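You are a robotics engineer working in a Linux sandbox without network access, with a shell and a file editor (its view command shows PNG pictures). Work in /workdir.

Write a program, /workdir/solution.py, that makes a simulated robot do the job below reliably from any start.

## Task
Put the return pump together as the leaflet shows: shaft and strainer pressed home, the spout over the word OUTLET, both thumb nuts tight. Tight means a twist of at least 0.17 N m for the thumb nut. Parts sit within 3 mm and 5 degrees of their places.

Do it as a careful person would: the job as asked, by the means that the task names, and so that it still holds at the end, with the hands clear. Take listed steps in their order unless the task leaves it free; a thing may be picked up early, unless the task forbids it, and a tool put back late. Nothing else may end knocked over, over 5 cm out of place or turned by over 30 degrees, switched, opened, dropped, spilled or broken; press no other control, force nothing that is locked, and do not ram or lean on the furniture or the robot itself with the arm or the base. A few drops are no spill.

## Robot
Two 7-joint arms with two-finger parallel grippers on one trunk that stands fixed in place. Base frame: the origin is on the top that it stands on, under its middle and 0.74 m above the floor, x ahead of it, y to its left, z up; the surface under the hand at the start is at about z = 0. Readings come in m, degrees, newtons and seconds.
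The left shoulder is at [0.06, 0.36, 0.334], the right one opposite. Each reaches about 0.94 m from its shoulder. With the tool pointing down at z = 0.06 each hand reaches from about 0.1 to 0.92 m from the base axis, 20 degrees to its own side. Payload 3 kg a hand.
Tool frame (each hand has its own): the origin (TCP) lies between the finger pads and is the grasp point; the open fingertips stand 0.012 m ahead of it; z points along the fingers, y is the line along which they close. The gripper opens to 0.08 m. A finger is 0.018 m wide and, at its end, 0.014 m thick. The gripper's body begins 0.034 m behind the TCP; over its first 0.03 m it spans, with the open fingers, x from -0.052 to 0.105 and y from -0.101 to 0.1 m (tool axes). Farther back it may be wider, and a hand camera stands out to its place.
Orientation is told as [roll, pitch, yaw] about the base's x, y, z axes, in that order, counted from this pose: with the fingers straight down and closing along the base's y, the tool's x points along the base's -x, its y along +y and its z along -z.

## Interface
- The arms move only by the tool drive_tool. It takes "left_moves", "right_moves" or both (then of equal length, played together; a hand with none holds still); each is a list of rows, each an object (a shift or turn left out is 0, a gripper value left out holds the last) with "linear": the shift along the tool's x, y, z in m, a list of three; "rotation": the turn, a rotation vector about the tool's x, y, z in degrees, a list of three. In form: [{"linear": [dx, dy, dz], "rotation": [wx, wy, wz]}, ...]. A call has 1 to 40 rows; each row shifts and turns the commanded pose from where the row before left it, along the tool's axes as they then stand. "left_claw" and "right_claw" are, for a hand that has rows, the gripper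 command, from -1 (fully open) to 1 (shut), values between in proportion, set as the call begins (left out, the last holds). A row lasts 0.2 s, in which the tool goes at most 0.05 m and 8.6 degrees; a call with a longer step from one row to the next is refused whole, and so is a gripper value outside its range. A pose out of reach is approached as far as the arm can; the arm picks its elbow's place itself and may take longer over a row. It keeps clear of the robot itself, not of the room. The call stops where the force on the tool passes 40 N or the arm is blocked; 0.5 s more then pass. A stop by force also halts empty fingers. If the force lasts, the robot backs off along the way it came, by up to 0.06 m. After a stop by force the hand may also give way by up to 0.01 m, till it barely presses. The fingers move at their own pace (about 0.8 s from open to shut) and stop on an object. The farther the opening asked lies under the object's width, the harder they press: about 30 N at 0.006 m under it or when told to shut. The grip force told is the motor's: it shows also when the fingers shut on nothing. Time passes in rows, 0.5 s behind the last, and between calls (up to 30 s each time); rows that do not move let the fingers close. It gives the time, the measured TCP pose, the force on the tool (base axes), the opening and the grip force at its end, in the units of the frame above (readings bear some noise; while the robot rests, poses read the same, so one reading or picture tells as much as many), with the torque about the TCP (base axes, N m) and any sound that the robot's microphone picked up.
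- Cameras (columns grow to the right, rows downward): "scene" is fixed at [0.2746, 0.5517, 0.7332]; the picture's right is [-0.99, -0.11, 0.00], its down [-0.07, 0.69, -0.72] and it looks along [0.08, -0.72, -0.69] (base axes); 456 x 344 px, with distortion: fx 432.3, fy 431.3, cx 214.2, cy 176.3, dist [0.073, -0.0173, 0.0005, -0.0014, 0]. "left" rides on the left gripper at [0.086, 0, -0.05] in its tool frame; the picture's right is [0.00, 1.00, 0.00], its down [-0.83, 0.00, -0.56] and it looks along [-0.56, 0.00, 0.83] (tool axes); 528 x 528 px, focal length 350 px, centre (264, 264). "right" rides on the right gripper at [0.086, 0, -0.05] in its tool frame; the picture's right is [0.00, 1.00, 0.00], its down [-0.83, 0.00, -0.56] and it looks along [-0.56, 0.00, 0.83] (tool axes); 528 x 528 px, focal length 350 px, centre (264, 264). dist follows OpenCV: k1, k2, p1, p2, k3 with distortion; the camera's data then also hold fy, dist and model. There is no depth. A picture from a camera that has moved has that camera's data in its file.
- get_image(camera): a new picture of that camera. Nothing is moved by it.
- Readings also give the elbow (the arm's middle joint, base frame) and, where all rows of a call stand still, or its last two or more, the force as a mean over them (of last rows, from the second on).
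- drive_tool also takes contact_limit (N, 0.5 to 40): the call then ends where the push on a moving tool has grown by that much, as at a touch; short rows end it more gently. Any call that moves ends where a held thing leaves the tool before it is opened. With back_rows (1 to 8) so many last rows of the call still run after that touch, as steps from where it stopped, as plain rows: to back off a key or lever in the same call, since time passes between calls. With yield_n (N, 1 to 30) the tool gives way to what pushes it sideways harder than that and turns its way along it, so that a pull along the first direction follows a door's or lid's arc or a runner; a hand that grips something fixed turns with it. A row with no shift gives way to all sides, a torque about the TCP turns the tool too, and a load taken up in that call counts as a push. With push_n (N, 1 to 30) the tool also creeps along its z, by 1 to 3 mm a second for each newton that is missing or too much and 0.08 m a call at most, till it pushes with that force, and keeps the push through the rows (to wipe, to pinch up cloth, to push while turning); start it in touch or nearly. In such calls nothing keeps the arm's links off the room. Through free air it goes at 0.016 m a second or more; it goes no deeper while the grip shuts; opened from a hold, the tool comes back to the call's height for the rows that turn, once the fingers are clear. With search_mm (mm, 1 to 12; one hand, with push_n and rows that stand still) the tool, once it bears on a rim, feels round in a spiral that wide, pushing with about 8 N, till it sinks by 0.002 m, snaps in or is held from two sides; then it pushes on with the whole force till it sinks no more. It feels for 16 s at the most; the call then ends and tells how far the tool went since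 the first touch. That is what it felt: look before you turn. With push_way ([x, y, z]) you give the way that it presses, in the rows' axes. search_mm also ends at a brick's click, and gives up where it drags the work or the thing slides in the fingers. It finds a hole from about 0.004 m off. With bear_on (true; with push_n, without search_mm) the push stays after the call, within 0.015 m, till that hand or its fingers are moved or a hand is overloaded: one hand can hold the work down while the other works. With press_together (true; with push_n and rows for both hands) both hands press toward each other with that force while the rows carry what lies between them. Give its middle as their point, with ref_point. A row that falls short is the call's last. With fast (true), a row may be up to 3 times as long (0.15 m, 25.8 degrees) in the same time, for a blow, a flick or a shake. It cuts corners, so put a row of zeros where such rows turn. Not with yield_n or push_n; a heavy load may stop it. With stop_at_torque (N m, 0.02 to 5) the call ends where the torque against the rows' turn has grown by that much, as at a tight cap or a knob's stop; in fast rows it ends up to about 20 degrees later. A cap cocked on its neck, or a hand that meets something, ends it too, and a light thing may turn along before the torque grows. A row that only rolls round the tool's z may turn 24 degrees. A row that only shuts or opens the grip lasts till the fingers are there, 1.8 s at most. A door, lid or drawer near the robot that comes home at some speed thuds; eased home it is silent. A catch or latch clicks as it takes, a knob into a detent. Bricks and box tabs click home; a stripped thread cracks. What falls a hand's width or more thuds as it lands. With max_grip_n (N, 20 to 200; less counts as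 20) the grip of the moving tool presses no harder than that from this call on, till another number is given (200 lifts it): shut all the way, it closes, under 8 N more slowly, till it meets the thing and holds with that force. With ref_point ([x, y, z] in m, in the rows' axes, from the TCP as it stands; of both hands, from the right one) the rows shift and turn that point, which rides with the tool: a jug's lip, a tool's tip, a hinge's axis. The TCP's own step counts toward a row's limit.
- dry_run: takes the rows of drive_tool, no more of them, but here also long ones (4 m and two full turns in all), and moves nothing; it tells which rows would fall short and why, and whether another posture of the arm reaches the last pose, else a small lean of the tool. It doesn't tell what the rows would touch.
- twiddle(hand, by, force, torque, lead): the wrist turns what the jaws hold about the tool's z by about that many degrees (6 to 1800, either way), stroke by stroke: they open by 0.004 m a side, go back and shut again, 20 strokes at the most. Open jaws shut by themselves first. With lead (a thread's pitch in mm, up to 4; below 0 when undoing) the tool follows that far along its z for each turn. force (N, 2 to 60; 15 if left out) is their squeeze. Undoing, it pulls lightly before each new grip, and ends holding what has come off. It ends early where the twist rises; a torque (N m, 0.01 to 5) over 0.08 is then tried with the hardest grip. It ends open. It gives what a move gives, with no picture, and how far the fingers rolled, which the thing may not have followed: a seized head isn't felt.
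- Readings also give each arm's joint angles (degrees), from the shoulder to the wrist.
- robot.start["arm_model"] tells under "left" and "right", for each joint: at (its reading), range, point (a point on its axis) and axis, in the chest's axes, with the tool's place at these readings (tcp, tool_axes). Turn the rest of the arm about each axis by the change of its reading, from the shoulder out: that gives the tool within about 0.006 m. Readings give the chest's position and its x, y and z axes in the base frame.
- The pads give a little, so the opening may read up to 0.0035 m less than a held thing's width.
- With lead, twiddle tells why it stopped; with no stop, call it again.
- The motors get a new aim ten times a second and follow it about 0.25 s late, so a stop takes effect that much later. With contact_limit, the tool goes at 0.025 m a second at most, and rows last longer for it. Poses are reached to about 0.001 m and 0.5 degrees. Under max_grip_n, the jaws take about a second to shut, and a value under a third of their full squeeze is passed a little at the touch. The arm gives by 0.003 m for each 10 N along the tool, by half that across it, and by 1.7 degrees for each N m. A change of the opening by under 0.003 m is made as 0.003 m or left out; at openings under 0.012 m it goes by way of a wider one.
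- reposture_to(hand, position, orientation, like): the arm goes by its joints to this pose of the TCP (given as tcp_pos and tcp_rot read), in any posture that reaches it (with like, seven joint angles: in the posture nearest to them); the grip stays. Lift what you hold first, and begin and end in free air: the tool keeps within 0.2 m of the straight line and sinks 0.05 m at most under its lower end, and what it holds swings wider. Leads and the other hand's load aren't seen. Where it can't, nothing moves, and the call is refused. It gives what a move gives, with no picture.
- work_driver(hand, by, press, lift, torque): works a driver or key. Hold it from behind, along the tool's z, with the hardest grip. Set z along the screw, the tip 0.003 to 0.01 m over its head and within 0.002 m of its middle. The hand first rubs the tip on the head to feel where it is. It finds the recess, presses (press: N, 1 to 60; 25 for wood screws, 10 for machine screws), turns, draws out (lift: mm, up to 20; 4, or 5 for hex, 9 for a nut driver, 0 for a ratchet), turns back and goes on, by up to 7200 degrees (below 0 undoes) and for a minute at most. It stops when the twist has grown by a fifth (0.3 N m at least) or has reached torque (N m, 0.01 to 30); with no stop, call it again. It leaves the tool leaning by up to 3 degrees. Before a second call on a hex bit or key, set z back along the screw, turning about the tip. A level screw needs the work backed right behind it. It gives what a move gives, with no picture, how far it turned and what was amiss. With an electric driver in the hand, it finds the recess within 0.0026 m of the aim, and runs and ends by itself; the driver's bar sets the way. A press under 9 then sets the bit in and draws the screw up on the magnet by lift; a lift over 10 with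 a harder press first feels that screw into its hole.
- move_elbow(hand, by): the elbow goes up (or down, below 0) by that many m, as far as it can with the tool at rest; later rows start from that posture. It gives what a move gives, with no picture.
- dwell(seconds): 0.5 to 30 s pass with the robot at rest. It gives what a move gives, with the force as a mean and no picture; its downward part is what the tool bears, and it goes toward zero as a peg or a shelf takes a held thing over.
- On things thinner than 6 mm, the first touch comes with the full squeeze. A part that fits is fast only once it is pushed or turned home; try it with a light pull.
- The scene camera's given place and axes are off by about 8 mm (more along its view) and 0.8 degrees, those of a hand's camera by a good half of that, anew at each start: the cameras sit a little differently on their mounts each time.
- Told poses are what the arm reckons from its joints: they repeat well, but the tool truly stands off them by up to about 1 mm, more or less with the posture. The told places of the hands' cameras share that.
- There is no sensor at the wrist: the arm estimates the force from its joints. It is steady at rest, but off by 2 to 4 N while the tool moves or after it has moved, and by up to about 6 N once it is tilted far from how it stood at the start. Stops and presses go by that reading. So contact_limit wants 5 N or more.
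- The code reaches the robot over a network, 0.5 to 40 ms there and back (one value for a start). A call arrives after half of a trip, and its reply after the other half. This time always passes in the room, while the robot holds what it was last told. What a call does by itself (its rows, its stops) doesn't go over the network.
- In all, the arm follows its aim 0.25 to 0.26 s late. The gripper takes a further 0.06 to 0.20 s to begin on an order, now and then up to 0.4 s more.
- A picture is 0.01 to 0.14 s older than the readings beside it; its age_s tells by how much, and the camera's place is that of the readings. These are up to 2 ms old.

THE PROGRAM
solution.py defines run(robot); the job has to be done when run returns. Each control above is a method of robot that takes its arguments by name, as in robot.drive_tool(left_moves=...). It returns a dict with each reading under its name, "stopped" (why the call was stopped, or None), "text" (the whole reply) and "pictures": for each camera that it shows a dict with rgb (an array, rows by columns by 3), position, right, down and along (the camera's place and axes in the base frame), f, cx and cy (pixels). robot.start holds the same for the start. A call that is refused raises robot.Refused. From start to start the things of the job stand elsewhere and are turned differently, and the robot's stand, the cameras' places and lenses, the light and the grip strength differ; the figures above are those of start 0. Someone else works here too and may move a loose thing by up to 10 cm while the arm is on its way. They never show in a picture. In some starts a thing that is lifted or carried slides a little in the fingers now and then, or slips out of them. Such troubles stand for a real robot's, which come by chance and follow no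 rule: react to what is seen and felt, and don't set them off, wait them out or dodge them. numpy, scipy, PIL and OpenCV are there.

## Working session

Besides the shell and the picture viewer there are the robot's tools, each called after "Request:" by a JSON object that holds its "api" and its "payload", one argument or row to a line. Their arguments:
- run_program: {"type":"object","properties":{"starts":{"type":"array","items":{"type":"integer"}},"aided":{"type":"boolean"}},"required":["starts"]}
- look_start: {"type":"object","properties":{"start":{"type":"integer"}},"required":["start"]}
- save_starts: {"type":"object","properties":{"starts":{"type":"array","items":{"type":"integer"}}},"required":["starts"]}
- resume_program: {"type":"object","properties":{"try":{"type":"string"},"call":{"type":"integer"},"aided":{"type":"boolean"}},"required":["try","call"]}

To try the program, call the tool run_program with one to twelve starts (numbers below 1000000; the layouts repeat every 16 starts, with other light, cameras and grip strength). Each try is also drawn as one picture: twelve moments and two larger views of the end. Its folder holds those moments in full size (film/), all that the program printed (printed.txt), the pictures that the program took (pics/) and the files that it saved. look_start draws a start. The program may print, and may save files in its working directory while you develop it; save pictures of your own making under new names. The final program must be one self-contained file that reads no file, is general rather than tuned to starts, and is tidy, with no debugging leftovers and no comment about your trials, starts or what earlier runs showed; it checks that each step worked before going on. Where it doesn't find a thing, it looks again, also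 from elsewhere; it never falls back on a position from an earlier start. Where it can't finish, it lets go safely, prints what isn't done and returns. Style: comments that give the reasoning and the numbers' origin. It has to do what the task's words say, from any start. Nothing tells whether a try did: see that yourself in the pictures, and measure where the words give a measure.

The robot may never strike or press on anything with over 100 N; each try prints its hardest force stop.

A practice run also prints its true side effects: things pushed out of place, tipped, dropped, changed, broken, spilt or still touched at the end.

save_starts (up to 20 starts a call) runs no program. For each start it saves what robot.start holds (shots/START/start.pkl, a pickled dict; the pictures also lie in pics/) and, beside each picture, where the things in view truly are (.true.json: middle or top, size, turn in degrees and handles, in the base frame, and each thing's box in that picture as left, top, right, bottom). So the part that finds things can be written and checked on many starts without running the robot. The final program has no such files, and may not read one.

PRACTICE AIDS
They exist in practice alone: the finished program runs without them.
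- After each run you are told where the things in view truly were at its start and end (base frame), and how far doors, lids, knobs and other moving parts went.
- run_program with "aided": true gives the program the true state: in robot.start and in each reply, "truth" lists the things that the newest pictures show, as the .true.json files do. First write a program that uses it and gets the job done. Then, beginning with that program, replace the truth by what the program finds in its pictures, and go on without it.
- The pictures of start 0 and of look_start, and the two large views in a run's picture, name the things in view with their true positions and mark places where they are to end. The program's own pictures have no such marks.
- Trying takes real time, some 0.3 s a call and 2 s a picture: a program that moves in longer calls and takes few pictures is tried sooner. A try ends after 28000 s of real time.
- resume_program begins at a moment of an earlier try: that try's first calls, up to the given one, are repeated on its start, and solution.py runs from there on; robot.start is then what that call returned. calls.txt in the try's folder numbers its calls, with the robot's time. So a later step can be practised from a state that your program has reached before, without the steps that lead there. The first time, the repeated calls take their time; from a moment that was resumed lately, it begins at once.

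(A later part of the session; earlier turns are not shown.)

View /workdir/pics/m.png

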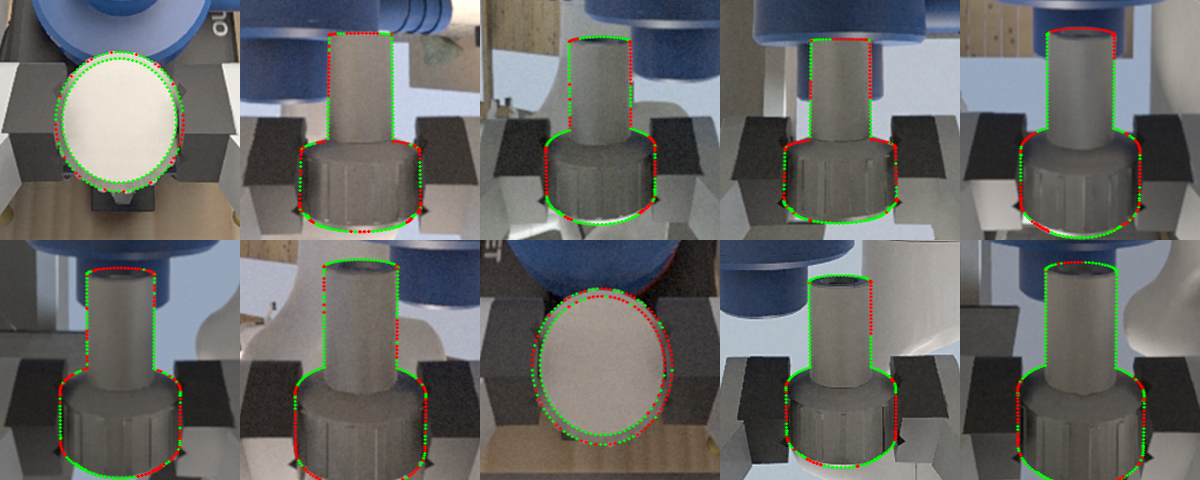

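```bash
cd /workdir && wc -l src/*.py && cat src/a_geom.py src/b_arm.py src/c_move.py
```

```text
   110 src/a_geom.py
   134 src/b_arm.py
   295 src/c_move.py
   155 src/d_shapes.py
   231 src/e_view.py
   170 src/f_parts.py
   164 src/g_plan.py
   272 src/h_look.py
   128 src/i_carry.py
   213 src/j_fit.py
   105 src/k_screw.py
    40 src/z_run.py
  2017 total
import copy
import itertools
import re

import cv2
import numpy as np
from scipy.spatial.transform import Rotation

HANDS = ("left", "right")
EX, EY, EZ = np.eye(3)
MM = 0.001


class Trouble(Exception):
    """A step did not work; the text says what was seen or felt."""


# ------------------------------------------------------------------ geometry
# Poses are 4 x 4 matrices in the base frame, lengths in m, angles in degrees.

POINTING_DOWN = np.diag([-1.0, 1.0, -1.0])  # the tool's axes at [0, 0, 0]


def unit(v):
    return v / np.maximum(np.linalg.norm(v, axis=-1, keepdims=True), 1e-12)


def length(v):
    return np.linalg.norm(v, axis=-1)


def turn(axis, degrees):
    """Rotation matrices about one axis, for one angle or an array of them."""
    angle = np.radians(np.asarray(degrees, float))[..., None, None]
    cross = np.cross(np.eye(3), axis)
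    return np.eye(3) + np.sin(angle) * cross + (1 - np.cos(angle)) * (cross @ cross)


def pose(position=(0, 0, 0), axes=np.eye(3)):
    matrix = np.eye(4)
    matrix[:3, :3], matrix[:3, 3] = axes, position
    return matrix


def shifted(matrix, by):
    return pose(matrix[:3, 3] + by, matrix[:3, :3])


def apply(matrix, points):
    return np.asarray(points) @ matrix[:3, :3].T + matrix[:3, 3]


def inverse(matrix):
    return pose(-matrix[:3, :3].T @ matrix[:3, 3], matrix[:3, :3].T)


def rotvec(axes):
    return Rotation.from_matrix(axes).as_rotvec(degrees=True)


def from_rotvec(vector):
    return Rotation.from_rotvec(vector, degrees=True).as_matrix()


def angle_between(a, b):
    return np.degrees(np.arctan2(length(np.cross(a, b)), np.dot(a, b)))


def heading(v):
    return np.degrees(np.arctan2(v[1], v[0]))


def wrapped(degrees):
    return (degrees + 180) % 360 - 180


def apart(a, b):
    """The distance and the angle between two poses."""
    return length(a[:3, 3] - b[:3, 3]), length(rotvec(a[:3, :3].T @ b[:3, :3]))


def between(a, b, share):
    """The pose that lies this share of the way from a to b."""
    axes = a[:3, :3] @ from_rotvec(share * rotvec(a[:3, :3].T @ b[:3, :3]))
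    return pose(a[:3, 3] + share * (b[:3, 3] - a[:3, 3]), axes)


class Convex:
    """An obstacle bounded by planes. Near its edges the distance comes out too small, which is safe."""

    def __init__(self, frame, normals, offsets, top=0.0):
        self.top = top
        self.normals = np.asarray(normals, float) @ frame[:3, :3].T
        self.offsets = np.asarray(offsets, float) + self.normals @ frame[:3, 3]

    @classmethod
    def around(cls, frame, points, more_normals=()):
        """The hull of some points, bounded in 26 directions."""
        normals = [n for n in itertools.product((-1, 0, 1), repeat=3) if any(n)]
        normals = unit(np.array(normals + list(more_normals), float))
        return cls(frame, normals, (np.asarray(points) @ normals.T).max(0), apply(frame, points)[:, 2].max())

    @classmethod
    def box(cls, frame, low, high):
        return cls.around(frame, list(itertools.product(*zip(low, high))))

    def distance(self, points):
        return (points @ self.normals.T - self.offsets).max(-1)


# ------------------------------------------------------------------ the arms
# Link lengths, read from the joint points in robot.start["arm_model"].
UPPER_ARM, FOREARM, ELBOW_OFFSET, WRIST_OFFSET, WRIST_TO_TCP = 0.316, 0.384, 0.0825, 0.088, 0.207

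# Balls that cover an arm: (link, centre in that link's frame, radius), sized from pictures of it.
# Link 0 is the foot, with its origin at the shoulder; link 7 is the tool.
BALLS = [(0, (0, 0, -0.30), 0.085), (0, (-0.07, 0, -0.31), 0.095), (0, (0, 0, -0.23), 0.07),
         (0, (0, 0, -0.16), 0.065), (0, (0, 0, -0.09), 0.07),
         (1, (0, -0.062, 0), 0.068), (1, (0, 0.062, 0), 0.068),
         (2, (0, 0, 0.09), 0.068), (2, (0, 0, 0.16), 0.062), (2, (0, 0, 0.23), 0.062),
         (3, (0, -0.05, 0), 0.062), (3, (0, 0.05, 0), 0.062),
         (5, (0, 0, -0.30), 0.062), (5, (0, 0, -0.23), 0.06), (5, (0, 0.02, -0.16), 0.055),
         (5, (0, 0.065, -0.11), 0.04), (5, (0, 0.075, -0.06), 0.042), (5, (0, 0.07, 0), 0.055),
         (6, (0, 0, 0), 0.055), (6, (-0.088, 0, -0.03), 0.055), (6, (-0.088, 0, 0.02), 0.052),
         (7, (0, 0, -0.135), 0.05), (7, (-0.04, 0.045, -0.12), 0.033), (7, (-0.04, -0.045, -0.12), 0.033),
         (7, (0, -0.07, -0.068), 0.04), (7, (0, -0.025, -0.068), 0.042),
         (7, (0, 0.025, -0.068), 0.042), (7, (0, 0.07, -0.068), 0.04),
         (7, (-0.036, 0, -0.058), 0.03), (7, (0.052, 0, -0.075), 0.018), (7, (0.092, 0, -0.056), 0.026),
         (7, (0, -0.035, -0.012), 0.026), (7, (0, 0.035, -0.012), 0.026)]
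BALL_LINK = np.array([ball[0] for ball in BALLS])
BALL_CENTRE = np.array([ball[1] for ball in BALLS], float)
BALL_RADIUS = np.array([ball[2] for ball in BALLS])
BALL_IS_HAND = (BALL_LINK == 7) & (BALL_CENTRE[:, 2] > -0.1)


def box_skin(low, high, spacing):
    """Points on the faces of a box."""
    ticks = [np.linspace(a, b, int(np.ceil((b - a) / spacing)) + 1) for a, b in zip(low, high)]
    points = np.array(list(itertools.product(*ticks)))
    return points[(np.isclose(points, low) | np.isclose(points, high)).any(1)]


# The gripper's body, the lump on its back and its camera, in the tool's frame.
HAND_BOXES = [box_skin((-0.022, -0.102, -0.1), (0.022, 0.102, -0.034), 0.018),
              box_skin((-0.052, -0.02, -0.1), (0.03, 0.02, -0.036), 0.018),
              box_skin((0.072, -0.016, -0.075), (0.108, 0.016, -0.036), 0.018)]
HAND_SKIN = np.vstack(HAND_BOXES)
# A finger is 18 mm wide, 14 mm thick at its tip and 26 mm at its root.
FINGER = np.vstack([box_skin((-0.009, 0, -0.012), (0.009, 0.014, 0.012), 0.004),
                    box_skin((-0.011, 0.002, -0.034), (0.011, 0.026, -0.022), 0.012)])


def finger_skin(opening):
    """Points on both fingers."""
    finger = FINGER + EY * opening / 2
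    return np.vstack([finger, finger * (1, -1, 1)])


class Arm:
    """Forward and inverse kinematics of one arm, in the joint angles that the robot tells."""

    def __init__(self, hand, start):
        model = start["arm_model"][hand]
        self.shoulder = np.array(model["point"][0]) + start["chest position"]
        self.low, self.high = np.array(model["range"]).T
        mirror = np.sign(model["axis"][0][2])  # the left arm counts its roll joints the other way
        self.sign = np.array([mirror, 1, mirror, 1, mirror, 1, mirror])

    def frames(self, joints):
        """Axes and origins of links 0 to 7, for rows of joint angles."""
        q = np.atleast_2d(joints) * self.sign
        axes = [np.broadcast_to(np.eye(3), (len(q), 3, 3))]
        for k in range(7):
            axes.append(axes[-1] @ turn(EY if k % 2 else EZ, q[:, k]))
        shoulder = np.broadcast_to(self.shoulder, (len(q), 3))
        elbow = shoulder + axes[3] @ (ELBOW_OFFSET, 0, UPPER_ARM)
        wrist = elbow + axes[4] @ (-ELBOW_OFFSET, 0, FOREARM)
        tcp = wrist + axes[6] @ (-WRIST_OFFSET, 0, WRIST_TO_TCP)
        return np.stack(axes, 1), np.stack([shoulder] * 3 + [elbow] * 2 + [wrist] * 2 + [tcp], 1)

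    def tool(self, joints):
        axes, origins = self.frames(joints)
        return pose(origins[0, 7], axes[0, 7])

    def balls(self, joints):
        axes, origins = self.frames(joints)
        return origins[:, BALL_LINK] + np.einsum("nbij,bj->nbi", axes[:, BALL_LINK], BALL_CENTRE)

    def slack(self, joints):
        """How far each posture is from its nearest joint stop."""
        return np.minimum(joints - self.low, self.high - joints).min(-1)

    def postures(self, tool, step=4.0):
        """Postures that reach a pose: with the last joint fixed, the others follow in closed form."""
        q7 = np.arange(self.low[6], self.high[6], step) * self.sign[6]
        axes6 = tool[:3, :3] @ turn(EZ, -q7)
        to_shoulder = self.shoulder - (tool[:3, 3] - axes6 @ (-WRIST_OFFSET, 0, WRIST_TO_TCP))
        upper, fore = np.hypot(UPPER_ARM, ELBOW_OFFSET), np.hypot(FOREARM, ELBOW_OFFSET)
        straight = np.arctan2(ELBOW_OFFSET, UPPER_ARM) + np.arctan2(ELBOW_OFFSET, FOREARM)
        found = []
        with np.errstate(invalid="ignore"):
            # The distance from wrist to shoulder sets the elbow's bend.
            cosine = (length(to_shoulder) ** 2 - upper ** 2 - fore ** 2) / (2 * upper * fore)
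            q4 = np.degrees(straight + np.arccos(cosine))
            v4 = -turn(EY, -q4) @ (ELBOW_OFFSET, 0, UPPER_ARM) - (-ELBOW_OFFSET, 0, FOREARM)
            v6 = np.einsum("nji,nj->ni", axes6, to_shoulder)
            # That same line, seen from links 4 and 6, sets the two joints between them.
            spread = np.arccos(v4[:, 2] / np.hypot(v6[:, 0], v6[:, 2]))
            for wrist_side in (1, -1):
                q6 = np.degrees(np.arctan2(-v6[:, 0], v6[:, 2]) + wrist_side * spread)
                v5 = np.einsum("nij,nj->ni", turn(EY, q6), v6)
                q5 = np.degrees(np.arctan2(0, v4[:, 0]) - np.arctan2(v5[:, 1], v5[:, 0]))
                axes3 = axes6 @ turn(EY, -q6) @ turn(EZ, -q5) @ turn(EY, -q4)
                for side in (1, -1):
                    q1 = np.degrees(np.arctan2(side * axes3[:, 1, 2], side * axes3[:, 0, 2]))
                    q2 = side * np.degrees(np.arccos(np.clip(axes3[:, 2, 2], -1, 1)))
                    q3 = np.degrees(np.arctan2(side * axes3[:, 2, 1], -side * axes3[:, 2, 0]))
                    found.append(np.c_[q1, q2, q3, q4, q5, q6, q7])
        joints = np.vstack(found) * self.sign
        joints = joints[np.isfinite(joints).all(1)]
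        joints = self.low + (joints - self.low) % 360
        return joints[self.slack(joints) > 0]

    def jacobian(self, joints):
        axes, origins = self.frames(joints)
        about = np.stack([axes[:, k + 1, :, 1 if k % 2 else 2] for k in range(7)], 1) * self.sign[:, None]
        through = origins[:, [0, 0, 0, 4, 5, 5, 7]]
        return np.concatenate([np.cross(about, origins[:, 7:] - through), about], 2).transpose(0, 2, 1)

    def nearby(self, joints, tool):
        """The postures next to the given ones that reach a pose; NaN where there is none."""
        joints = np.atleast_2d(joints).astype(float)
        for _ in range(6):
            axes, origins = self.frames(joints)
            twist = np.radians(rotvec(tool[:3, :3] @ axes[:, 7].transpose(0, 2, 1)))
            miss = np.c_[tool[:3, 3] - origins[:, 7], twist]
            jacobian = self.jacobian(joints)
            square = jacobian @ jacobian.transpose(0, 2, 1) + 1e-5 * np.eye(6)
            step = jacobian.transpose(0, 2, 1) @ np.linalg.solve(square, miss[..., None])
            joints = joints + np.clip(np.degrees(step[..., 0]), -20, 20)
        joints[length(miss) > 0.002] = np.nan
        return joints


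# ------------------------------------------------------------------ moving without knocking things
OPEN = 0.08  # the gripper's full opening
STILL = {"linear": [0, 0, 0], "rotation": [0, 0, 0]}
NO_LOAD = np.zeros((0, 3))
# The trunk as the hand cameras show it: a round foot, a bracket and a pole that leans back by 7 degrees.
TRUNK = [Convex.around(pose(), [turn(EZ, yaw) @ (radius, 0, z) for yaw in range(0, 360, 45)
                                for radius, z in ((0.049, 0), (0.049, 0.055), (0.04, 0.09))]),
         Convex.box(pose(), (-0.135, -0.026, 0.088), (0.072, 0.026, 0.108)),
         Convex.box(pose((-0.012, 0, 0.1), turn(EY, -7)), (-0.022, -0.022, 0), (0.022, 0.022, 1.0))]
# A wall stands behind the bench, beyond the leaflet.
WALL = Convex(pose(), [-EX], [-0.78])
# Folded out to its own side, an arm leaves the whole work area to the other one.
PARKED = np.array([-95.0, -15, 0, 125, 0, 70, 0])
# A posture in the middle of the work area, with all joints far from their stops.
READY = np.array([35.0, 10, 0, 125, 0, 45, -45])
# Loose parts stand up to 92 mm tall and may have been moved, so free travel stays above them.
TRAVEL_FLOOR = 0.095
TRAVEL_MARGIN = 0.025
# The robot keeps its own distance from itself: a little in straight moves, more when it changes posture.
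OWN_MARGIN, REPOSTURE_MARGIN = 0.01, 0.022
# Pairs of balls of one arm that can meet.
_near, _far = np.meshgrid(np.arange(len(BALLS)), np.arange(len(BALLS)), indexing="ij")
_can_meet = (((BALL_LINK[_near] <= 2) & (BALL_LINK[_far] >= 5) & (BALL_CENTRE[_far, 2] > -0.2))
             | (np.isin(BALL_LINK[_near], (3, 5)) & (BALL_CENTRE[_near, 2] < -0.1) & BALL_IS_HAND[_far]))
SELF_PAIRS = _near[_can_meet], _far[_can_meet]


def other(hand):
    return HANDS[1 - HANDS.index(hand)]


def shortfall(value, wanted):
    """0 from the wanted value on, rising to 1 where nothing is left."""
    return np.clip(1 - value / wanted, 0, None) ** 2


class Mover:
    """Both arms, the obstacles known so far, and the robot's latest readings."""

    def __init__(self, robot):
        self.robot = robot
        self.now = dict(robot.start)
        self.arms = {hand: Arm(hand, robot.start) for hand in HANDS}
        self.obstacles = {}  # name: Convex pieces
        self.load = dict.fromkeys(HANDS, NO_LOAD)  # points of a held part, tool frame
        self.aim = dict.fromkeys(HANDS)  # the commanded pose of each tool, where it is known
        self.sounds = []
        self.random = np.random.default_rng(0)

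    def call(self, control, **arguments):
        try:
            reply = getattr(self.robot, control)(**arguments)
        except self.robot.Refused as refusal:
            raise Trouble(f"{control} was refused: {refusal}") from refusal
        self.now = {**{name: value for name, value in self.now.items() if "mean" not in name}, **reply}
        self.sounds += re.findall(r"snap|click|pop|crack|thud", str(reply.get("heard", "")))
        return reply

    def tool(self, hand):
        axes = Rotation.from_euler("xyz", self.now[hand + "_tcp_rot"], degrees=True).as_matrix()
        return pose(self.now[hand + "_tcp_pos"], axes @ POINTING_DOWN)

    def joints(self, hand):
        return np.array(self.now[hand + "_joint angles"], float)

    def gap(self, hand):
        return self.now[hand + "_finger_gap"]

    def force(self, hand):
        """The mean force on the tool at rest, which is steady; a move that ends with resting rows tells it too."""
        if hand + "_mean force" not in self.now:
            self.drive(hand, [STILL] * 3)
        return np.array(self.now[hand + "_mean force"], float)

    # -- clearances

    def pieces(self, skip=()):
        return [piece for name, pieces in self.obstacles.items() if name not in skip for piece in pieces] + [WALL]

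    def hand_room(self, tool, opening, skip=()):
        """Clearance of the gripper's body, and of its fingers, which may come close to the table."""
        rooms = []
        for skin, lift in ((HAND_SKIN, 0.0), (finger_skin(opening), 0.01)):
            points = apply(tool, skin)
            rooms += [points[:, 2].min() + lift] + [p.distance(points).min() for p in self.pieces(skip)]
            rooms += [p.distance(points).min() - 4 * MM for p in TRUNK]
        return min(rooms)

    def arm_room(self, hand, joints, travelling=True, neighbour=None, own_margin=REPOSTURE_MARGIN):
        """Clearance of each posture; at work the gripper itself is left to hand_room."""
        arm = self.arms[hand]
        balls = arm.balls(joints)
        near, far = SELF_PAIRS
        room = (length(balls[:, near] - balls[:, far]) - BALL_RADIUS[near] - BALL_RADIUS[far]).min(1)
        moving = BALL_LINK > 0
        centres, radii, is_hand = balls[:, moving], BALL_RADIUS[moving], BALL_IS_HAND[moving]
        if len(self.load[hand]):
            axes, origins = arm.frames(joints)
            held = origins[:, 7:] + self.load[hand] @ axes[:, 7].transpose(0, 2, 1)
            fixed = BALL_LINK <= 2
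            room = np.minimum(room, (length(held[:, :, None] - balls[:, None, fixed])
                                     - BALL_RADIUS[fixed]).min((1, 2)))
            centres = np.concatenate([centres, held], 1)
            radii, is_hand = np.r_[radii, np.zeros(held.shape[1])], np.r_[is_hand, np.ones(held.shape[1], bool)]
        others = self.arms[other(hand)].balls(self.joints(other(hand)) if neighbour is None else neighbour)[0]
        room = np.minimum(room, (length(centres[:, :, None] - others) - radii[:, None] - BALL_RADIUS).min((1, 2)))
        if not travelling:
            centres, radii = centres[:, ~is_hand], radii[~is_hand]
        for piece in TRUNK:
            room = np.minimum(room, (piece.distance(centres) - radii).min(1))
        room = room - own_margin
        floor = TRAVEL_FLOOR - TRAVEL_MARGIN if travelling else 0.0
        room = np.minimum(room, (centres[..., 2] - floor - radii).min(1))
        for piece in self.pieces():
            room = np.minimum(room, (piece.distance(centres) - radii).min(1))
        return room

    def best_posture(self, hand, tools, start=None):
        """Cost and posture at the first of some poses that the arm is to pass in straight lines."""
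        arm, neighbour = self.arms[hand], self.parked(other(hand), tools[-1][:3, 3])
        joints = arm.postures(tools[-1], step=6.0)
        joints = joints[arm.slack(joints) > 3]
        cost = np.zeros(len(joints))
        for k, tool in enumerate(tools[::-1]):
            if k and len(joints):
                joints = arm.nearby(joints, tool)
                reached = np.nan_to_num(arm.slack(joints), nan=-1) > 3
                joints, cost = joints[reached], cost[reached]
            if not len(joints):
                return np.inf, None
            room = self.arm_room(hand, joints, k == len(tools) - 1, neighbour, OWN_MARGIN)
            # Near a singular posture the arm follows straight lines badly and misjudges forces.
            agility = np.linalg.svd(arm.jacobian(joints) * np.array([1, 1, 1, 0.3, 0.3, 0.3])[:, None])[1][:, -1]
            here = 6 * shortfall(room, 0.04) + 4 * shortfall(arm.slack(joints), 22) + 6 * shortfall(agility, 0.07)
            joints, cost = joints[room > 0.004], np.maximum(cost, here)[room > 0.004]
        if not len(joints):
            return np.inf, None
        # Prefer the elbow up, as the robot itself does, and a short way there.
        start = self.joints(hand) if start is None else start
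        cost = cost + (joints[:, 2] / 90) ** 2 + (joints[:, 1] / 120) ** 2 + np.abs(joints - start).max(1) / 300
        return cost.min(), joints[cost.argmin()]

    # -- travel in joint space

    def path(self, hand, goal):
        """Joint waypoints with clear straight ways between them: a low detour, else two growing trees."""
        arm, start = self.arms[hand], self.joints(hand)
        ends = np.array([start, goal])
        end_room = self.arm_room(hand, ends)

        def clear(a, b):
            way = np.linspace(a, b, int(np.abs(b - a).max() / 2) + 2)
            # The margin builds up gradually from an end that is itself close to something.
            from_ends = np.abs(way[:, None] - ends).max(2)
            wanted = np.minimum(TRAVEL_MARGIN, (end_room - 0.003 + from_ends * 0.0006).min(1))
            return (self.arm_room(hand, way) >= wanted).all()

        if clear(start, goal):
            return [goal]
        detours = start + self.random.uniform(0.1, 0.9, (400, 1)) * (goal - start)
        detours += self.random.normal(size=(400, 7)) * np.linspace(3, 30, 400)[:, None]
        detours = detours[(arm.slack(detours) > 5) & (self.arm_room(hand, detours) > TRAVEL_MARGIN)]
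        effort = length(detours[:, None] - ends).sum(1) + 300 * arm.frames(detours)[1][:, 7, 2]
        for detour in detours[effort.argsort()[:80]]:
            if clear(start, detour) and clear(detour, goal):
                return [detour, goal]
        trees = [[[start]], [[goal]]]  # each branch lists the waypoints from its root
        for attempt in range(1500):
            grown, facing = trees[attempt % 2], trees[1 - attempt % 2]
            aim = self.random.normal(ends[attempt % 2] * 0.5 + ends.mean(0) * 0.5, 25 + attempt / 10)
            aim = np.clip(aim, arm.low + 8, arm.high - 8)
            branch = min(grown, key=lambda b: length(b[-1] - aim))
            point = branch[-1] + (aim - branch[-1]) * min(1, self.random.uniform(15, 70) / length(aim - branch[-1]))
            if not clear(branch[-1], point):
                continue
            grown.append(branch + [point])
            partner = min(facing, key=lambda b: length(b[-1] - point))
            if clear(point, partner[-1]):
                way = grown[-1] + partner[::-1]
                way = way[::-1] if attempt % 2 else way
                short, k = [], 0
                while k < len(way) - 1:
                    k = next(j for j in range(len(way) - 1, k, -1) if j == k + 1 or clear(way[k], way[j]))
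                    short.append(way[k])
                return short
        raise Trouble(f"no clear way for the {hand} arm")

    def travel(self, hand, goal):
        """Go to a posture, in legs so short that the robot takes each by the direct way that was checked."""
        for corner in self.path(hand, goal):
            start = self.joints(hand)
            if np.abs(corner - start).max() > 1:
                for joints in np.linspace(start, corner, int(np.abs(corner - start).max() / 50) + 2)[1:]:
                    self.leg(hand, joints)

    def leg(self, hand, joints, halve=2):
        """Rows carry a part gently, but only reposture_to also sets the elbow; each stands in for the other."""
        arm = self.arms[hand]
        tools = [arm.tool(q) for q in np.linspace(self.joints(hand), joints, 5)[1:]]
        if len(self.load[hand]) and self.in_reach(hand, *tools):
            self.glide(hand, *tools, step=0.02)
            if np.abs(self.joints(hand) - joints).max() < 12:
                return
        angles = Rotation.from_matrix(tools[-1][:3, :3] @ POINTING_DOWN).as_euler("xyz", degrees=True)
        try:
            reply = self.call("reposture_to", hand=hand, position=tools[-1][:3, 3].tolist(),
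                              orientation=angles.tolist(), like=joints.tolist())
        except Trouble:
            if halve and np.abs(self.joints(hand) - joints).max() > 15:
                self.leg(hand, (self.joints(hand) + joints) / 2, halve - 1)
                return self.leg(hand, joints, halve - 1)
            reply = self.glide(hand, tools[-1])
        self.aim[hand] = None if reply["stopped"] else tools[-1]
        if reply["stopped"] or np.abs(self.joints(hand) - joints).max() > 35:
            raise Trouble(f"the {hand} arm did not arrive: {reply['stopped']}")

    def parked(self, hand, point):
        """The posture in which this arm is least in the way of work at a point: turned right away from it."""
        here, way = self.joints(hand), (point - self.arms[hand].shoulder)[:2] * (1, self.arms[hand].sign[0])
        folded = here[0] < -75 and np.abs(here - PARKED)[1:].max() < 20
        if len(self.load[hand]) or (folded and length(way) > 0.33):
            return here  # with a part in its hand, too, it stays where it is
        return PARKED if length(way) > 0.33 else np.r_[np.clip(heading(way) - 180, -150, -80), PARKED[1:]]

    def make_way(self, hand, point):
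        """Park the other arm, so that this one can work at a point."""
        goal = self.parked(other(hand), point)
        if np.abs(self.joints(other(hand)) - goal).max() > 20:
            self.travel(other(hand), goal)

    def go(self, hand, way):
        """Bring a hand to the first of some poses, in a posture from which it can pass through the others."""
        self.make_way(hand, way[-1][:3, 3])
        joints = self.best_posture(hand, way)[1]
        if joints is None:
            raise Trouble(f"the {hand} arm has no posture for that")
        self.travel(hand, joints)

    # -- straight moves

    def commanded(self, hand):
        """Rows count from the commanded pose, which friction and contact keep a little off the true one."""
        return self.tool(hand) if self.aim[hand] is None else self.aim[hand]

    def rows(self, hand, targets, step):
        """The robot rounds each row to 0.1 mm, so what one row loses by that is made up in the next."""
        rows, start = [], self.commanded(hand)
        here = start
        for target in targets:
            distance, angle = apart(start, target)
            count = int(max(distance / step, angle / 8) - 0.01) + 1
            for k in range(1, count + 1):
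                move = inverse(here) @ between(start, target, k / count)
                rows.append({"linear": move[:3, 3].round(4).tolist(), "rotation": rotvec(move[:3, :3]).round(1).tolist()})
                here = here @ pose(rows[-1]["linear"], from_rotvec(rows[-1]["rotation"]))
            start = target
        return rows

    def drive(self, hand, rows, opening=None, **options):
        if opening is not None:
            options[hand + "_claw"] = float(np.clip(1 - 2 * opening / OPEN, -1, 1))
        reply = self.call("drive_tool", **{hand + "_moves": rows}, **options)
        if reply["stopped"] or "push_n" in options or "out of reach" in reply["text"]:
            self.aim[hand] = None
        elif self.aim[hand] is not None:
            for row in rows:
                self.aim[hand] = self.aim[hand] @ pose(row["linear"], from_rotvec(row["rotation"]))
        return reply

    def line(self, hand, *targets, step=0.025, rest=0, **options):
        """Go through some poses in straight lines, unless something stops the hand."""
        self.aim[hand] = self.commanded(hand)
        rows = self.rows(hand, targets, step) + [STILL] * rest
        for first in range(0, len(rows), 40):
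            reply = self.drive(hand, rows[first:first + 40], **options)
            if self.aim[hand] is None:
                break
        return reply

    def glide(self, hand, *targets, **options):
        """A straight move that is to meet nothing."""
        reply = self.line(hand, *targets, **options)
        if reply["stopped"] or length((self.tool(hand) - targets[-1])[:3, 3]) > 6 * MM:
            self.aim[hand] = None
            raise Trouble(f"the {hand} hand did not arrive: {reply['stopped'] or 'out of reach'}")
        return reply

    def in_reach(self, hand, *targets):
        rows = self.rows(hand, targets, 0.04)
        return len(rows) <= 40 and "fall short" not in self.call("dry_run", **{hand + "_moves": rows})["text"]

    def fingers(self, hand, opening, **options):
        return self.drive(hand, [STILL], opening, **options)
```

```bash
cd /workdir && cat src/d_shapes.py src/e_view.py
```

```text
# ------------------------------------------------------------------ shapes, for finding things by their outlines
# A tone weighs log red, green and blue so that a material stands out from what is around it.
# Only differences across an edge are used, so the light and a camera's colour cast drop out.
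WHITE, BLACK, BLUE, ORANGE, WOOD, PAPER = range(6)
TONES = np.array([[1.2, 1.2, 1.2], [-0.7, -0.7, -0.7], [-1.6, 0, 1.6], [2.2, -2.2, 0], [3.5, 0, -3.5],
                  [4.5, 1, -3.5]], np.float32)
NO_TONE = -1
SHADED = -2  # an upright white face, which may look just like the bench


def circle(radius, z, spacing):
    """Points and tangents of a circle about the z axis."""
    count = max(16, int(2 * np.pi * radius / spacing))
    axes = turn(EZ, np.arange(count) * 360 / count)
    return axes[:, :, 0] * radius + EZ * z, axes[:, :, 1]


def segment(a, b, spacing):
    """Points and tangents of a straight edge, short of its corners."""
    count = max(2, int(length(b - a) / spacing))
    return np.linspace(a, b, count + 2)[1:-1], np.tile(unit(b - a), (count, 1))


def slab(eye, rays, low, high):
    """Where rays enter and leave the space between two parallel planes."""
    rays = np.where(np.abs(rays) < 1e-12, 1e-12, rays)
    a, b = (low - eye) / rays, (high - eye) / rays
    return np.minimum(a, b), np.maximum(a, b)


class Cylinder:
    """A cylinder about the z axis of its frame; sizes in mm."""

    def __init__(self, tone, diameter, bottom, top, at=(0, 0, 0), axes=np.eye(3)):
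        self.tone, self.frame = tone, pose(np.array(at) * MM, axes)
        self.radius, self.bottom, self.top = diameter * MM / 2, bottom * MM, top * MM
        self.corners = np.vstack([circle(self.radius, z, 1)[0] for z in (self.bottom, self.top)])

    def edges(self, eye, spacing):
        lines = [circle(self.radius, z, spacing) for z in (self.bottom, self.top)]
        if length(eye[:2]) > self.radius:
            for side in (1, -1):
                grazed = heading(eye) + side * np.degrees(np.arccos(self.radius / length(eye[:2])))
                foot = turn(EZ, grazed) @ EX * self.radius
                lines.append(segment(foot + EZ * self.bottom, foot + EZ * self.top, spacing))
        return lines

    def hit(self, eye, rays):
        a, b = (rays[:, :2] ** 2).sum(1) + 1e-18, rays[:, :2] @ eye[:2]
        square = b * b - a * (eye[:2] @ eye[:2] - self.radius ** 2)
        root = np.sqrt(np.maximum(square, 0))
        enter, leave = slab(eye[2], rays[:, 2], self.bottom, self.top)
        enter, leave = np.maximum(enter, (-b - root) / a), np.minimum(leave, (-b + root) / a)
        return np.where((square > 0) & (enter < leave), enter, np.inf)


class Block:
    """A box; sizes in mm."""

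    def __init__(self, tone, size, bottom, top, at=(0, 0, 0), axes=np.eye(3)):
        self.tone, self.frame = tone, pose(np.array(at) * MM, axes)
        self.low = np.array([-size[0] / 2, -size[1] / 2, bottom]) * MM
        self.high = np.array([size[0] / 2, size[1] / 2, top]) * MM
        self.corners = np.array(list(itertools.product(*zip(self.low, self.high))))

    def edges(self, eye, spacing):
        return [segment(a, b, spacing) for a, b in itertools.combinations(self.corners, 2) if (a != b).sum() == 1]

    def hit(self, eye, rays):
        enter, leave = slab(eye, rays, self.low, self.high)
        return np.where(enter.max(1) < leave.min(1), enter.max(1), np.inf)


class Torus:
    """A ring of round section about the z axis; sizes in mm."""

    def __init__(self, tone, diameter, thickness, z=0):
        self.tone, self.frame = tone, pose((0, 0, z * MM))
        self.radius, self.tube = diameter * MM / 2, thickness * MM / 2
        self.corners = np.vstack([circle(self.radius + self.tube, z, 1)[0] for z in (-self.tube, self.tube)])

    def edges(self, eye, spacing):
        core, tangents = circle(self.radius, 0, spacing)
        sideways = unit(np.cross(tangents, core - eye)) * self.tube
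        return [(core + sideways, tangents), (core - sideways, tangents)]

    def hit(self, eye, rays):
        core = circle(self.radius, 0, self.tube / 2)[0] - eye
        along = rays @ core.T
        return np.where((core ** 2).sum(1) - along ** 2 < self.tube ** 2, along, np.inf).min(1)


class Shape:
    """Solids, and marks: the rims of holes and steps, which show within one material."""

    def __init__(self, *solids, marks=(), screens=(), ends=()):
        self.solids, self.marks, self.screens = list(solids), list(marks), list(screens)
        self.on_its_side = Shape(*solids, *ends) if ends else self
        self.by_tone = True
        self.corners = np.vstack([apply(solid.frame, solid.corners) for solid in solids])
        self.middle = (self.corners.min(0) + self.corners.max(0)) / 2

    def among(self, screen, where, by_tone=True):
        """The same shape, partly hidden by another one that has this pose in its frame.

        Seen from the side, against anything at all, its tones tell nothing and only its edges count.
        """
        shape = Shape(*self.solids, marks=self.marks, screens=joined((screen, where)).solids)
        shape.by_tone = by_tone
        return shape

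    def first_hit(self, eye, points):
        """Distance and tone of what the eye sees towards each point."""
        rays, solids = unit(points - eye), self.solids + self.screens
        hits = np.array([solid.hit(apply(inverse(solid.frame), eye), rays @ solid.frame[:3, :3]) for solid in solids])
        tones = np.array([solid.tone for solid in solids])[hits.argmin(0)]
        return hits.min(0), np.where(np.isfinite(hits.min(0)), tones, NO_TONE)

    def outline(self, eye, spacing):
        """Visible edge points, the direction out of the material at each, and that material's tone."""
        points, tangents, tones = [], [], []
        for solid in self.solids:
            for line, along in solid.edges(apply(inverse(solid.frame), eye), spacing):
                points.append(apply(solid.frame, line))
                tangents.append(along @ solid.frame[:3, :3].T)
                tones.append(np.full(len(line), solid.tone))
        for diameter, centre in self.marks:
            line, along = circle(diameter * MM / 2, 0, spacing)
            points.append(line + np.array(centre) * MM)
            tangents.append(along)
            tones.append(np.full(len(line), NO_TONE))
        points, tones = np.vstack(points), np.concatenate(tones)
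        outward = unit(np.cross(np.vstack(tangents), points - eye))
        # Look just past each edge on both sides: it shows where its own material ends there.
        distance = length(points - eye)
        far_a, tone_a = self.first_hit(eye, points + 0.15 * MM * outward)
        far_b, tone_b = self.first_hit(eye, points - 0.15 * MM * outward)
        in_front = np.maximum(far_a, far_b) > distance - 1.0 * MM
        shows = (tones == NO_TONE) | ((tone_a != tone_b) & ((tone_a == tones) | (tone_b == tones)))
        outward = np.where((tone_a == tones)[:, None], -outward, outward)
        keep = in_front & shows
        return points[keep], outward[keep], np.where(self.by_tone & (tones >= 0), tones, NO_TONE)[keep]


def joined(*placed):
    """One shape out of (shape, pose) pairs; marks need the poses to be upright."""
    solids, marks = [], []
    for shape, where in placed:
        for solid in shape.solids:
            solids.append(copy.copy(solid))
            solids[-1].frame = where @ solid.frame
        marks += [(diameter, apply(where, np.array(centre) * MM) / MM) for diameter, centre in shape.marks]
    return Shape(*solids, marks=marks)


# ------------------------------------------------------------------ pictures
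# Where a hand's camera is meant to sit; its axes are the picture's right, down and the line of sight.
CAMERA_ON_TOOL = pose((0.086, 0, -0.05), turn(EY, -34.3) @ turn(EZ, 90))


def viewpoint(target, distance, azimuth, elevation):
    """The tool pose whose camera looks at a target, towards that azimuth and that far below level."""
    along, right = turn(EZ, azimuth) @ turn(EY, elevation) @ EX, turn(EZ, azimuth) @ EY
    eye = pose(np.asarray(target) - distance * along, np.c_[right, np.cross(along, right), along])
    return eye @ inverse(CAMERA_ON_TOOL)


class Mount:
    """How far a hand's camera truly sits off its told place; all its pictures share this."""

    def __init__(self):
        self.error = np.eye(4)
        self.known = False


class View:
    """A hand camera's picture, with what is known to be in the way."""

    def __init__(self, picture, mount, tool, opening, limbs):
        left, _, right = np.linalg.svd(np.c_[picture["right"], picture["down"], picture["along"]])
        self.told, self.mount, self.tool = pose(picture["position"], left @ right), mount, tool
        self.focal, self.centre = picture["f"], np.array([picture["cx"], picture["cy"]]) - 0.5
        self.rgb = cv2.GaussianBlur(np.asarray(picture["rgb"], np.float32), (0, 0), 0.6)
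        self.log = np.log(self.rgb + 6)  # the offset keeps the grain of dark areas from counting
        self.size = self.rgb.shape[0]
        self.fingers = [apply(tool, points) for points in np.split(finger_skin(opening), 2)]
        self.limbs, self.slopes = limbs, None

    def coarse(self, factor):
        """The same picture with larger pixels, in which a rough guess of a big thing already matches."""
        small = copy.copy(self)
        small.size = self.size // factor
        whole = self.rgb[:small.size * factor, :small.size * factor]
        small.rgb = cv2.resize(whole, (small.size, small.size), interpolation=cv2.INTER_AREA)
        small.log, small.slopes = np.log(small.rgb + 6), None
        small.focal, small.centre = self.focal / factor, (self.centre + 0.5) / factor - 0.5
        return small

    @property
    def eye(self):
        return self.told @ self.mount.error

    def project(self, points):
        local = apply(inverse(self.eye), points)
        return local[..., :2] / np.maximum(local[..., 2:], 0.01) * self.focal + self.centre

    def pixel_size(self, point):
        return max(apply(inverse(self.eye), point)[2], 0.01) / self.focal

    def onto_level(self, pixels, z):
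        """Where the rays through some pixels meet a level plane."""
        flat = (np.asarray(pixels, float) - self.centre) / self.focal
        rays = np.concatenate([flat, np.ones_like(flat[..., :1])], -1) @ self.eye[:3, :3].T
        return self.eye[:3, 3] + rays * (z - self.eye[2, 3]) / np.minimum(rays[..., 2:], -0.05)

    def sample(self, image, pixels):
        """Values of an image between its pixels."""
        flat = np.asarray(pixels, np.float32).reshape(-1, 1, 2)
        values = [cv2.remap(image, flat[k:k + 30000], None, cv2.INTER_LINEAR, borderMode=cv2.BORDER_REPLICATE)
                  for k in range(0, len(flat), 30000)]
        return np.concatenate(values or [[]]).reshape(pixels.shape[:-1] + image.shape[2:])

    def free(self, blockers=(), within=np.inf):
        """1 where no finger hides the picture, nor an arm or other blocker nearer than a distance."""
        mask = np.zeros((self.size, self.size), np.float32)
        mask[2:-2, 2:-2] = 1
        for points in self.fingers + [p for p in self.limbs + list(blockers)
                                      if length(p - self.eye[:3, 3]).min() < within]:
            ahead = points[apply(inverse(self.eye), points)[:, 2] > 0.02]
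            if len(ahead) > 2:
                cv2.fillConvexPoly(mask, cv2.convexHull(self.project(ahead).round().astype(np.int32)), 0)
        return cv2.erode(mask, np.ones((3, 3)), iterations=int(self.focal * (0.007 if self.mount.known else 0.014)))

    def outline(self, shape, where, spacing):
        """A shape's edges here: points in space, pixels, outward normals in the picture, and tones."""
        spacing = spacing * self.pixel_size(apply(where, shape.middle))
        shape = shape.on_its_side if abs(where[2, 2]) < 0.5 else shape
        points, outward, tones = shape.outline(apply(inverse(where), self.eye[:3, 3]), spacing)
        points, outward = apply(where, points), outward @ where[:3, :3].T
        pixels = self.project(points)
        along = self.project(points + MM * np.cross(outward, unit(points - self.eye[:3, 3]))) - pixels
        normals = unit(along[:, ::-1] * (1, -1))
        normals *= np.sign((normals * (self.project(points + MM * outward) - pixels)).sum(1))[:, None]
        return points, pixels, normals, tones

    def contrast(self, pixels, normals, tones, inside=1.3, outside=2.0):
        """From -1 to 1: how plainly each material ends at these pixels."""
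        step = self.sample(self.log, pixels - inside * normals) - self.sample(self.log, pixels + outside * normals)
        return np.clip((step * TONES[tones]).sum(-1), -1, 1)

    def edge_agreement(self, pixels, normals):
        """From -1 to 1: how plainly an edge of any colours runs along at these pixels; clutter averages 0."""
        if self.slopes is None:
            dx, dy = cv2.Sobel(self.log, -1, 1, 0) / 8, cv2.Sobel(self.log, -1, 0, 1) / 8
            # With its angle doubled, a slope counts the same up and down; the grain's slopes stay under 0.03.
            self.slopes = np.dstack([(dx * dx - dy * dy).sum(2), (2 * dx * dy).sum(2)])
            self.slopes /= (dx * dx + dy * dy).sum(2, keepdims=True) + 0.03 ** 2
        x, y = normals.T
        return (self.sample(self.slopes, pixels) * np.c_[x * x - y * y, 2 * x * y]).sum(-1)

    def edges_near(self, pixels, normals, tones, reach):
        """The offset along each normal to the likeliest edge, and how much to trust it."""
        offsets = np.arange(-reach - 2, reach + 2.1, 0.5)
        line = pixels[:, None] + offsets[:, None] * normals[:, None]
        along = normals[:, None, ::-1] * (1, -1)
        colour = sum(self.sample(self.rgb, line + k * along) for k in (-1.2, 0, 1.2)) / 3
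        slope = length(colour[:, 2:] - colour[:, :-2])
        before, peak, after = slope[:, 2:-4], slope[:, 3:-3], slope[:, 4:-2]
        step = np.log((colour[:, :-8] + 6) / (colour[:, 8:] + 6))
        agrees = np.clip((step * TONES[tones][:, None]).sum(-1), 0, 1)
        # White parts have shaded sides that may be darker than the background; marks go either way.
        agrees = np.maximum(agrees, np.where(tones == WHITE, 0.25, 0)[:, None])
        agrees[tones == NO_TONE] = 0.7
        trust = ((peak >= before) & (peak > after)) * agrees * peak ** 2 / (peak ** 2 + 9 ** 2)
        offsets = offsets[4:-4]
        rows, best = np.arange(len(pixels)), (trust * np.exp(-0.7 * (offsets / reach) ** 2)).argmax(1)
        before, peak, after = before[rows, best], peak[rows, best], after[rows, best]
        fraction = np.clip((after - before) / np.maximum(2 * (2 * peak - before - after), 1e-6), -0.5, 0.5)
        return offsets[best] + 0.5 * fraction, trust[rows, best]


def fit(shape, where, views, spread, blockers=(), reaches=(6, 4, 3, 2, 2), axes=np.eye(3), mount=None, masks=None):
    """Move a shape until its outline lies on the edges in some pictures.

    spread: how far it may be off, as three shifts (m) and three turns (degrees) along the given axes.
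    mount: a camera mount whose error is found along with it.
    Returns the pose and the share of its visible outline that has an edge under it.
    """
    # The mounts are told to be off by about 5 mm and half a degree.
    spread = np.r_[spread, np.array([0.005] * 3 + [0.5] * 3) * (mount is not None)]
    spread = np.maximum(spread, 1e-7) * np.tile([1, 1, 1] + [np.pi / 180] * 3, 2)
    middle = apply(where, shape.middle)
    masks = masks or [view.free(blockers, length(middle - view.eye[:3, 3])) for view in views]
    moved, support = np.zeros(12), 0.0
    for reach in reaches:
        slopes, offsets, trusts = [], [], []
        middle = apply(where, shape.middle)
        for view, mask in zip(views, masks):
            points, pixels, normals, tones = view.outline(shape, where, 3.0)
            seen = view.sample(mask, pixels) > 0.99
            if seen.sum() < 12:
                continue
            points, pixels, normals, tones = points[seen], pixels[seen], normals[seen], tones[seen]
            offset, trust = view.edges_near(pixels, normals, tones, reach)
            # How far each edge moves in the picture as the shape, or the camera, shifts and turns.
            local = apply(inverse(view.eye), points)
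            pull = np.c_[normals, -(normals * local[:, :2]).sum(1) / local[:, 2]] * view.focal / local[:, 2:]
            world = pull @ view.eye[:3, :3].T
            camera = -np.c_[pull, np.cross(local, pull)] * (view.mount is mount)
            slopes.append(np.c_[world @ axes, np.cross(points - middle, world) @ axes, camera])
            offsets.append(offset)
            trusts.append(trust)
        if not slopes:
            return where, 0.0
        slopes, offsets, trusts = np.vstack(slopes) * spread, np.concatenate(offsets), np.concatenate(trusts)
        step = np.zeros(12)
        for tolerance in np.geomspace(reach, max(0.6, reach / 4), 6):
            # Neighbouring edge points share their errors, so each counts as good to 2 px only.
            weights = trusts / (1 + ((offsets - slopes @ step) / tolerance) ** 2) ** 2 / 2 ** 2
            step = np.linalg.solve((slopes.T * weights) @ slopes + np.eye(12), slopes.T @ (weights * offsets) - moved)
        support = np.mean((trusts > 0.12) & (np.abs(offsets - slopes @ step) < 1.2))
        moved += step
        step = step * spread
        about = pose(middle + axes @ step[:3], from_rotvec(np.degrees(axes @ step[3:6])))
        where = about @ pose(-middle) @ where
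        if mount is not None:
            mount.error = mount.error @ pose(step[6:9], from_rotvec(np.degrees(step[9:])))
    return where, support


def match(shape, where, views, masks, shifts):
    """How well a shape's outline is borne out at each of some shifts, and how much of it is in view."""
    total, count = np.zeros(len(shifts)), np.zeros(len(shifts))
    for view, mask in zip(views, masks):
        if not view.sample(mask, view.project(apply(where, shape.corners[::3]) + shifts[::7, None])).any():
            continue
        points, _, normals, tones = view.outline(shape, where, 4.0)
        used = (tones != NO_TONE) | (not shape.by_tone)
        if used.any():
            pixels, normals = view.project(points[used] + shifts[:, None]), normals[used]
            seen = view.sample(mask, pixels)
            plain = view.contrast(pixels, normals, tones[used]) if shape.by_tone else view.edge_agreement(pixels, normals)
            total += (seen * plain).mean(1)
            count += seen.mean(1)
    return total / np.maximum(count, 0.8), count


def grid(low, high, step):
    """Level points between two corners, as rows by columns by 3."""
    x, y = np.meshgrid(*[np.arange(a, b + step / 2, step) for a, b in zip(low, high)], indexing="ij")
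    return np.dstack([x, y, 0 * x])


def best_match(shape, guesses, views, masks, reach, step):
    """The best of some poses, each tried at all level shifts up to a reach."""
    reach = np.broadcast_to(reach, 2)
    shifts = grid(-reach, reach, step).reshape(-1, 3)
    scores = np.array([match(shape, where, views, masks, shifts)[0] for where in guesses])
    guess, shift = np.unravel_index(scores.argmax(), scores.shape)
    return shifted(guesses[guess], shifts[shift])


def spots(views, masks, low, high, tone, height, thickness, extent):
    """Places, best first, where all pictures show a patch of this tone and size at this height."""
    cell = 3 * MM
    points = grid(low, high, cell) + EZ * height
    total, count = np.zeros((2,) + points.shape[:2], np.float32)
    for view, mask in zip(views, masks):
        pixels = view.project(points)
        seen = view.sample(mask, pixels)
        if (seen > 0).sum() < 100:
            continue
        # Colours count relative to the bench, which fills most of any picture; white and black have no hue.
        colour = view.sample(view.log, pixels)
        colour = cv2.blur(colour - np.median(colour[seen > 0], 0), (max(1, int(thickness / 4 / cell)),) * 2)
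        shade = colour @ TONES[tone] - 4 * np.ptp(colour, axis=2) * (tone in (WHITE, BLACK)) - (tone == ORANGE)
        # What is much thicker than the patch is background.
        shade = cv2.morphologyEx(np.maximum(shade, 0), cv2.MORPH_TOPHAT, np.ones((2 * int(thickness / cell) + 3,) * 2))
        total, count = total + seen * np.minimum(shade, 1.5), count + seen
    size = 2 * int(extent / 2 / cell) + 1
    disc = cv2.getStructuringElement(cv2.MORPH_ELLIPSE, (size, size)).astype(np.float32)
    score = cv2.GaussianBlur(cv2.filter2D(total / (count + 1), -1, disc / disc.sum()), (0, 0), size / 8)
    peaks = (score >= cv2.dilate(score, disc.astype(np.uint8))) & (score > max(0.2 * score.max(), 0.01))
    return points[peaks][np.argsort(-score[peaks])][:, :2]
```

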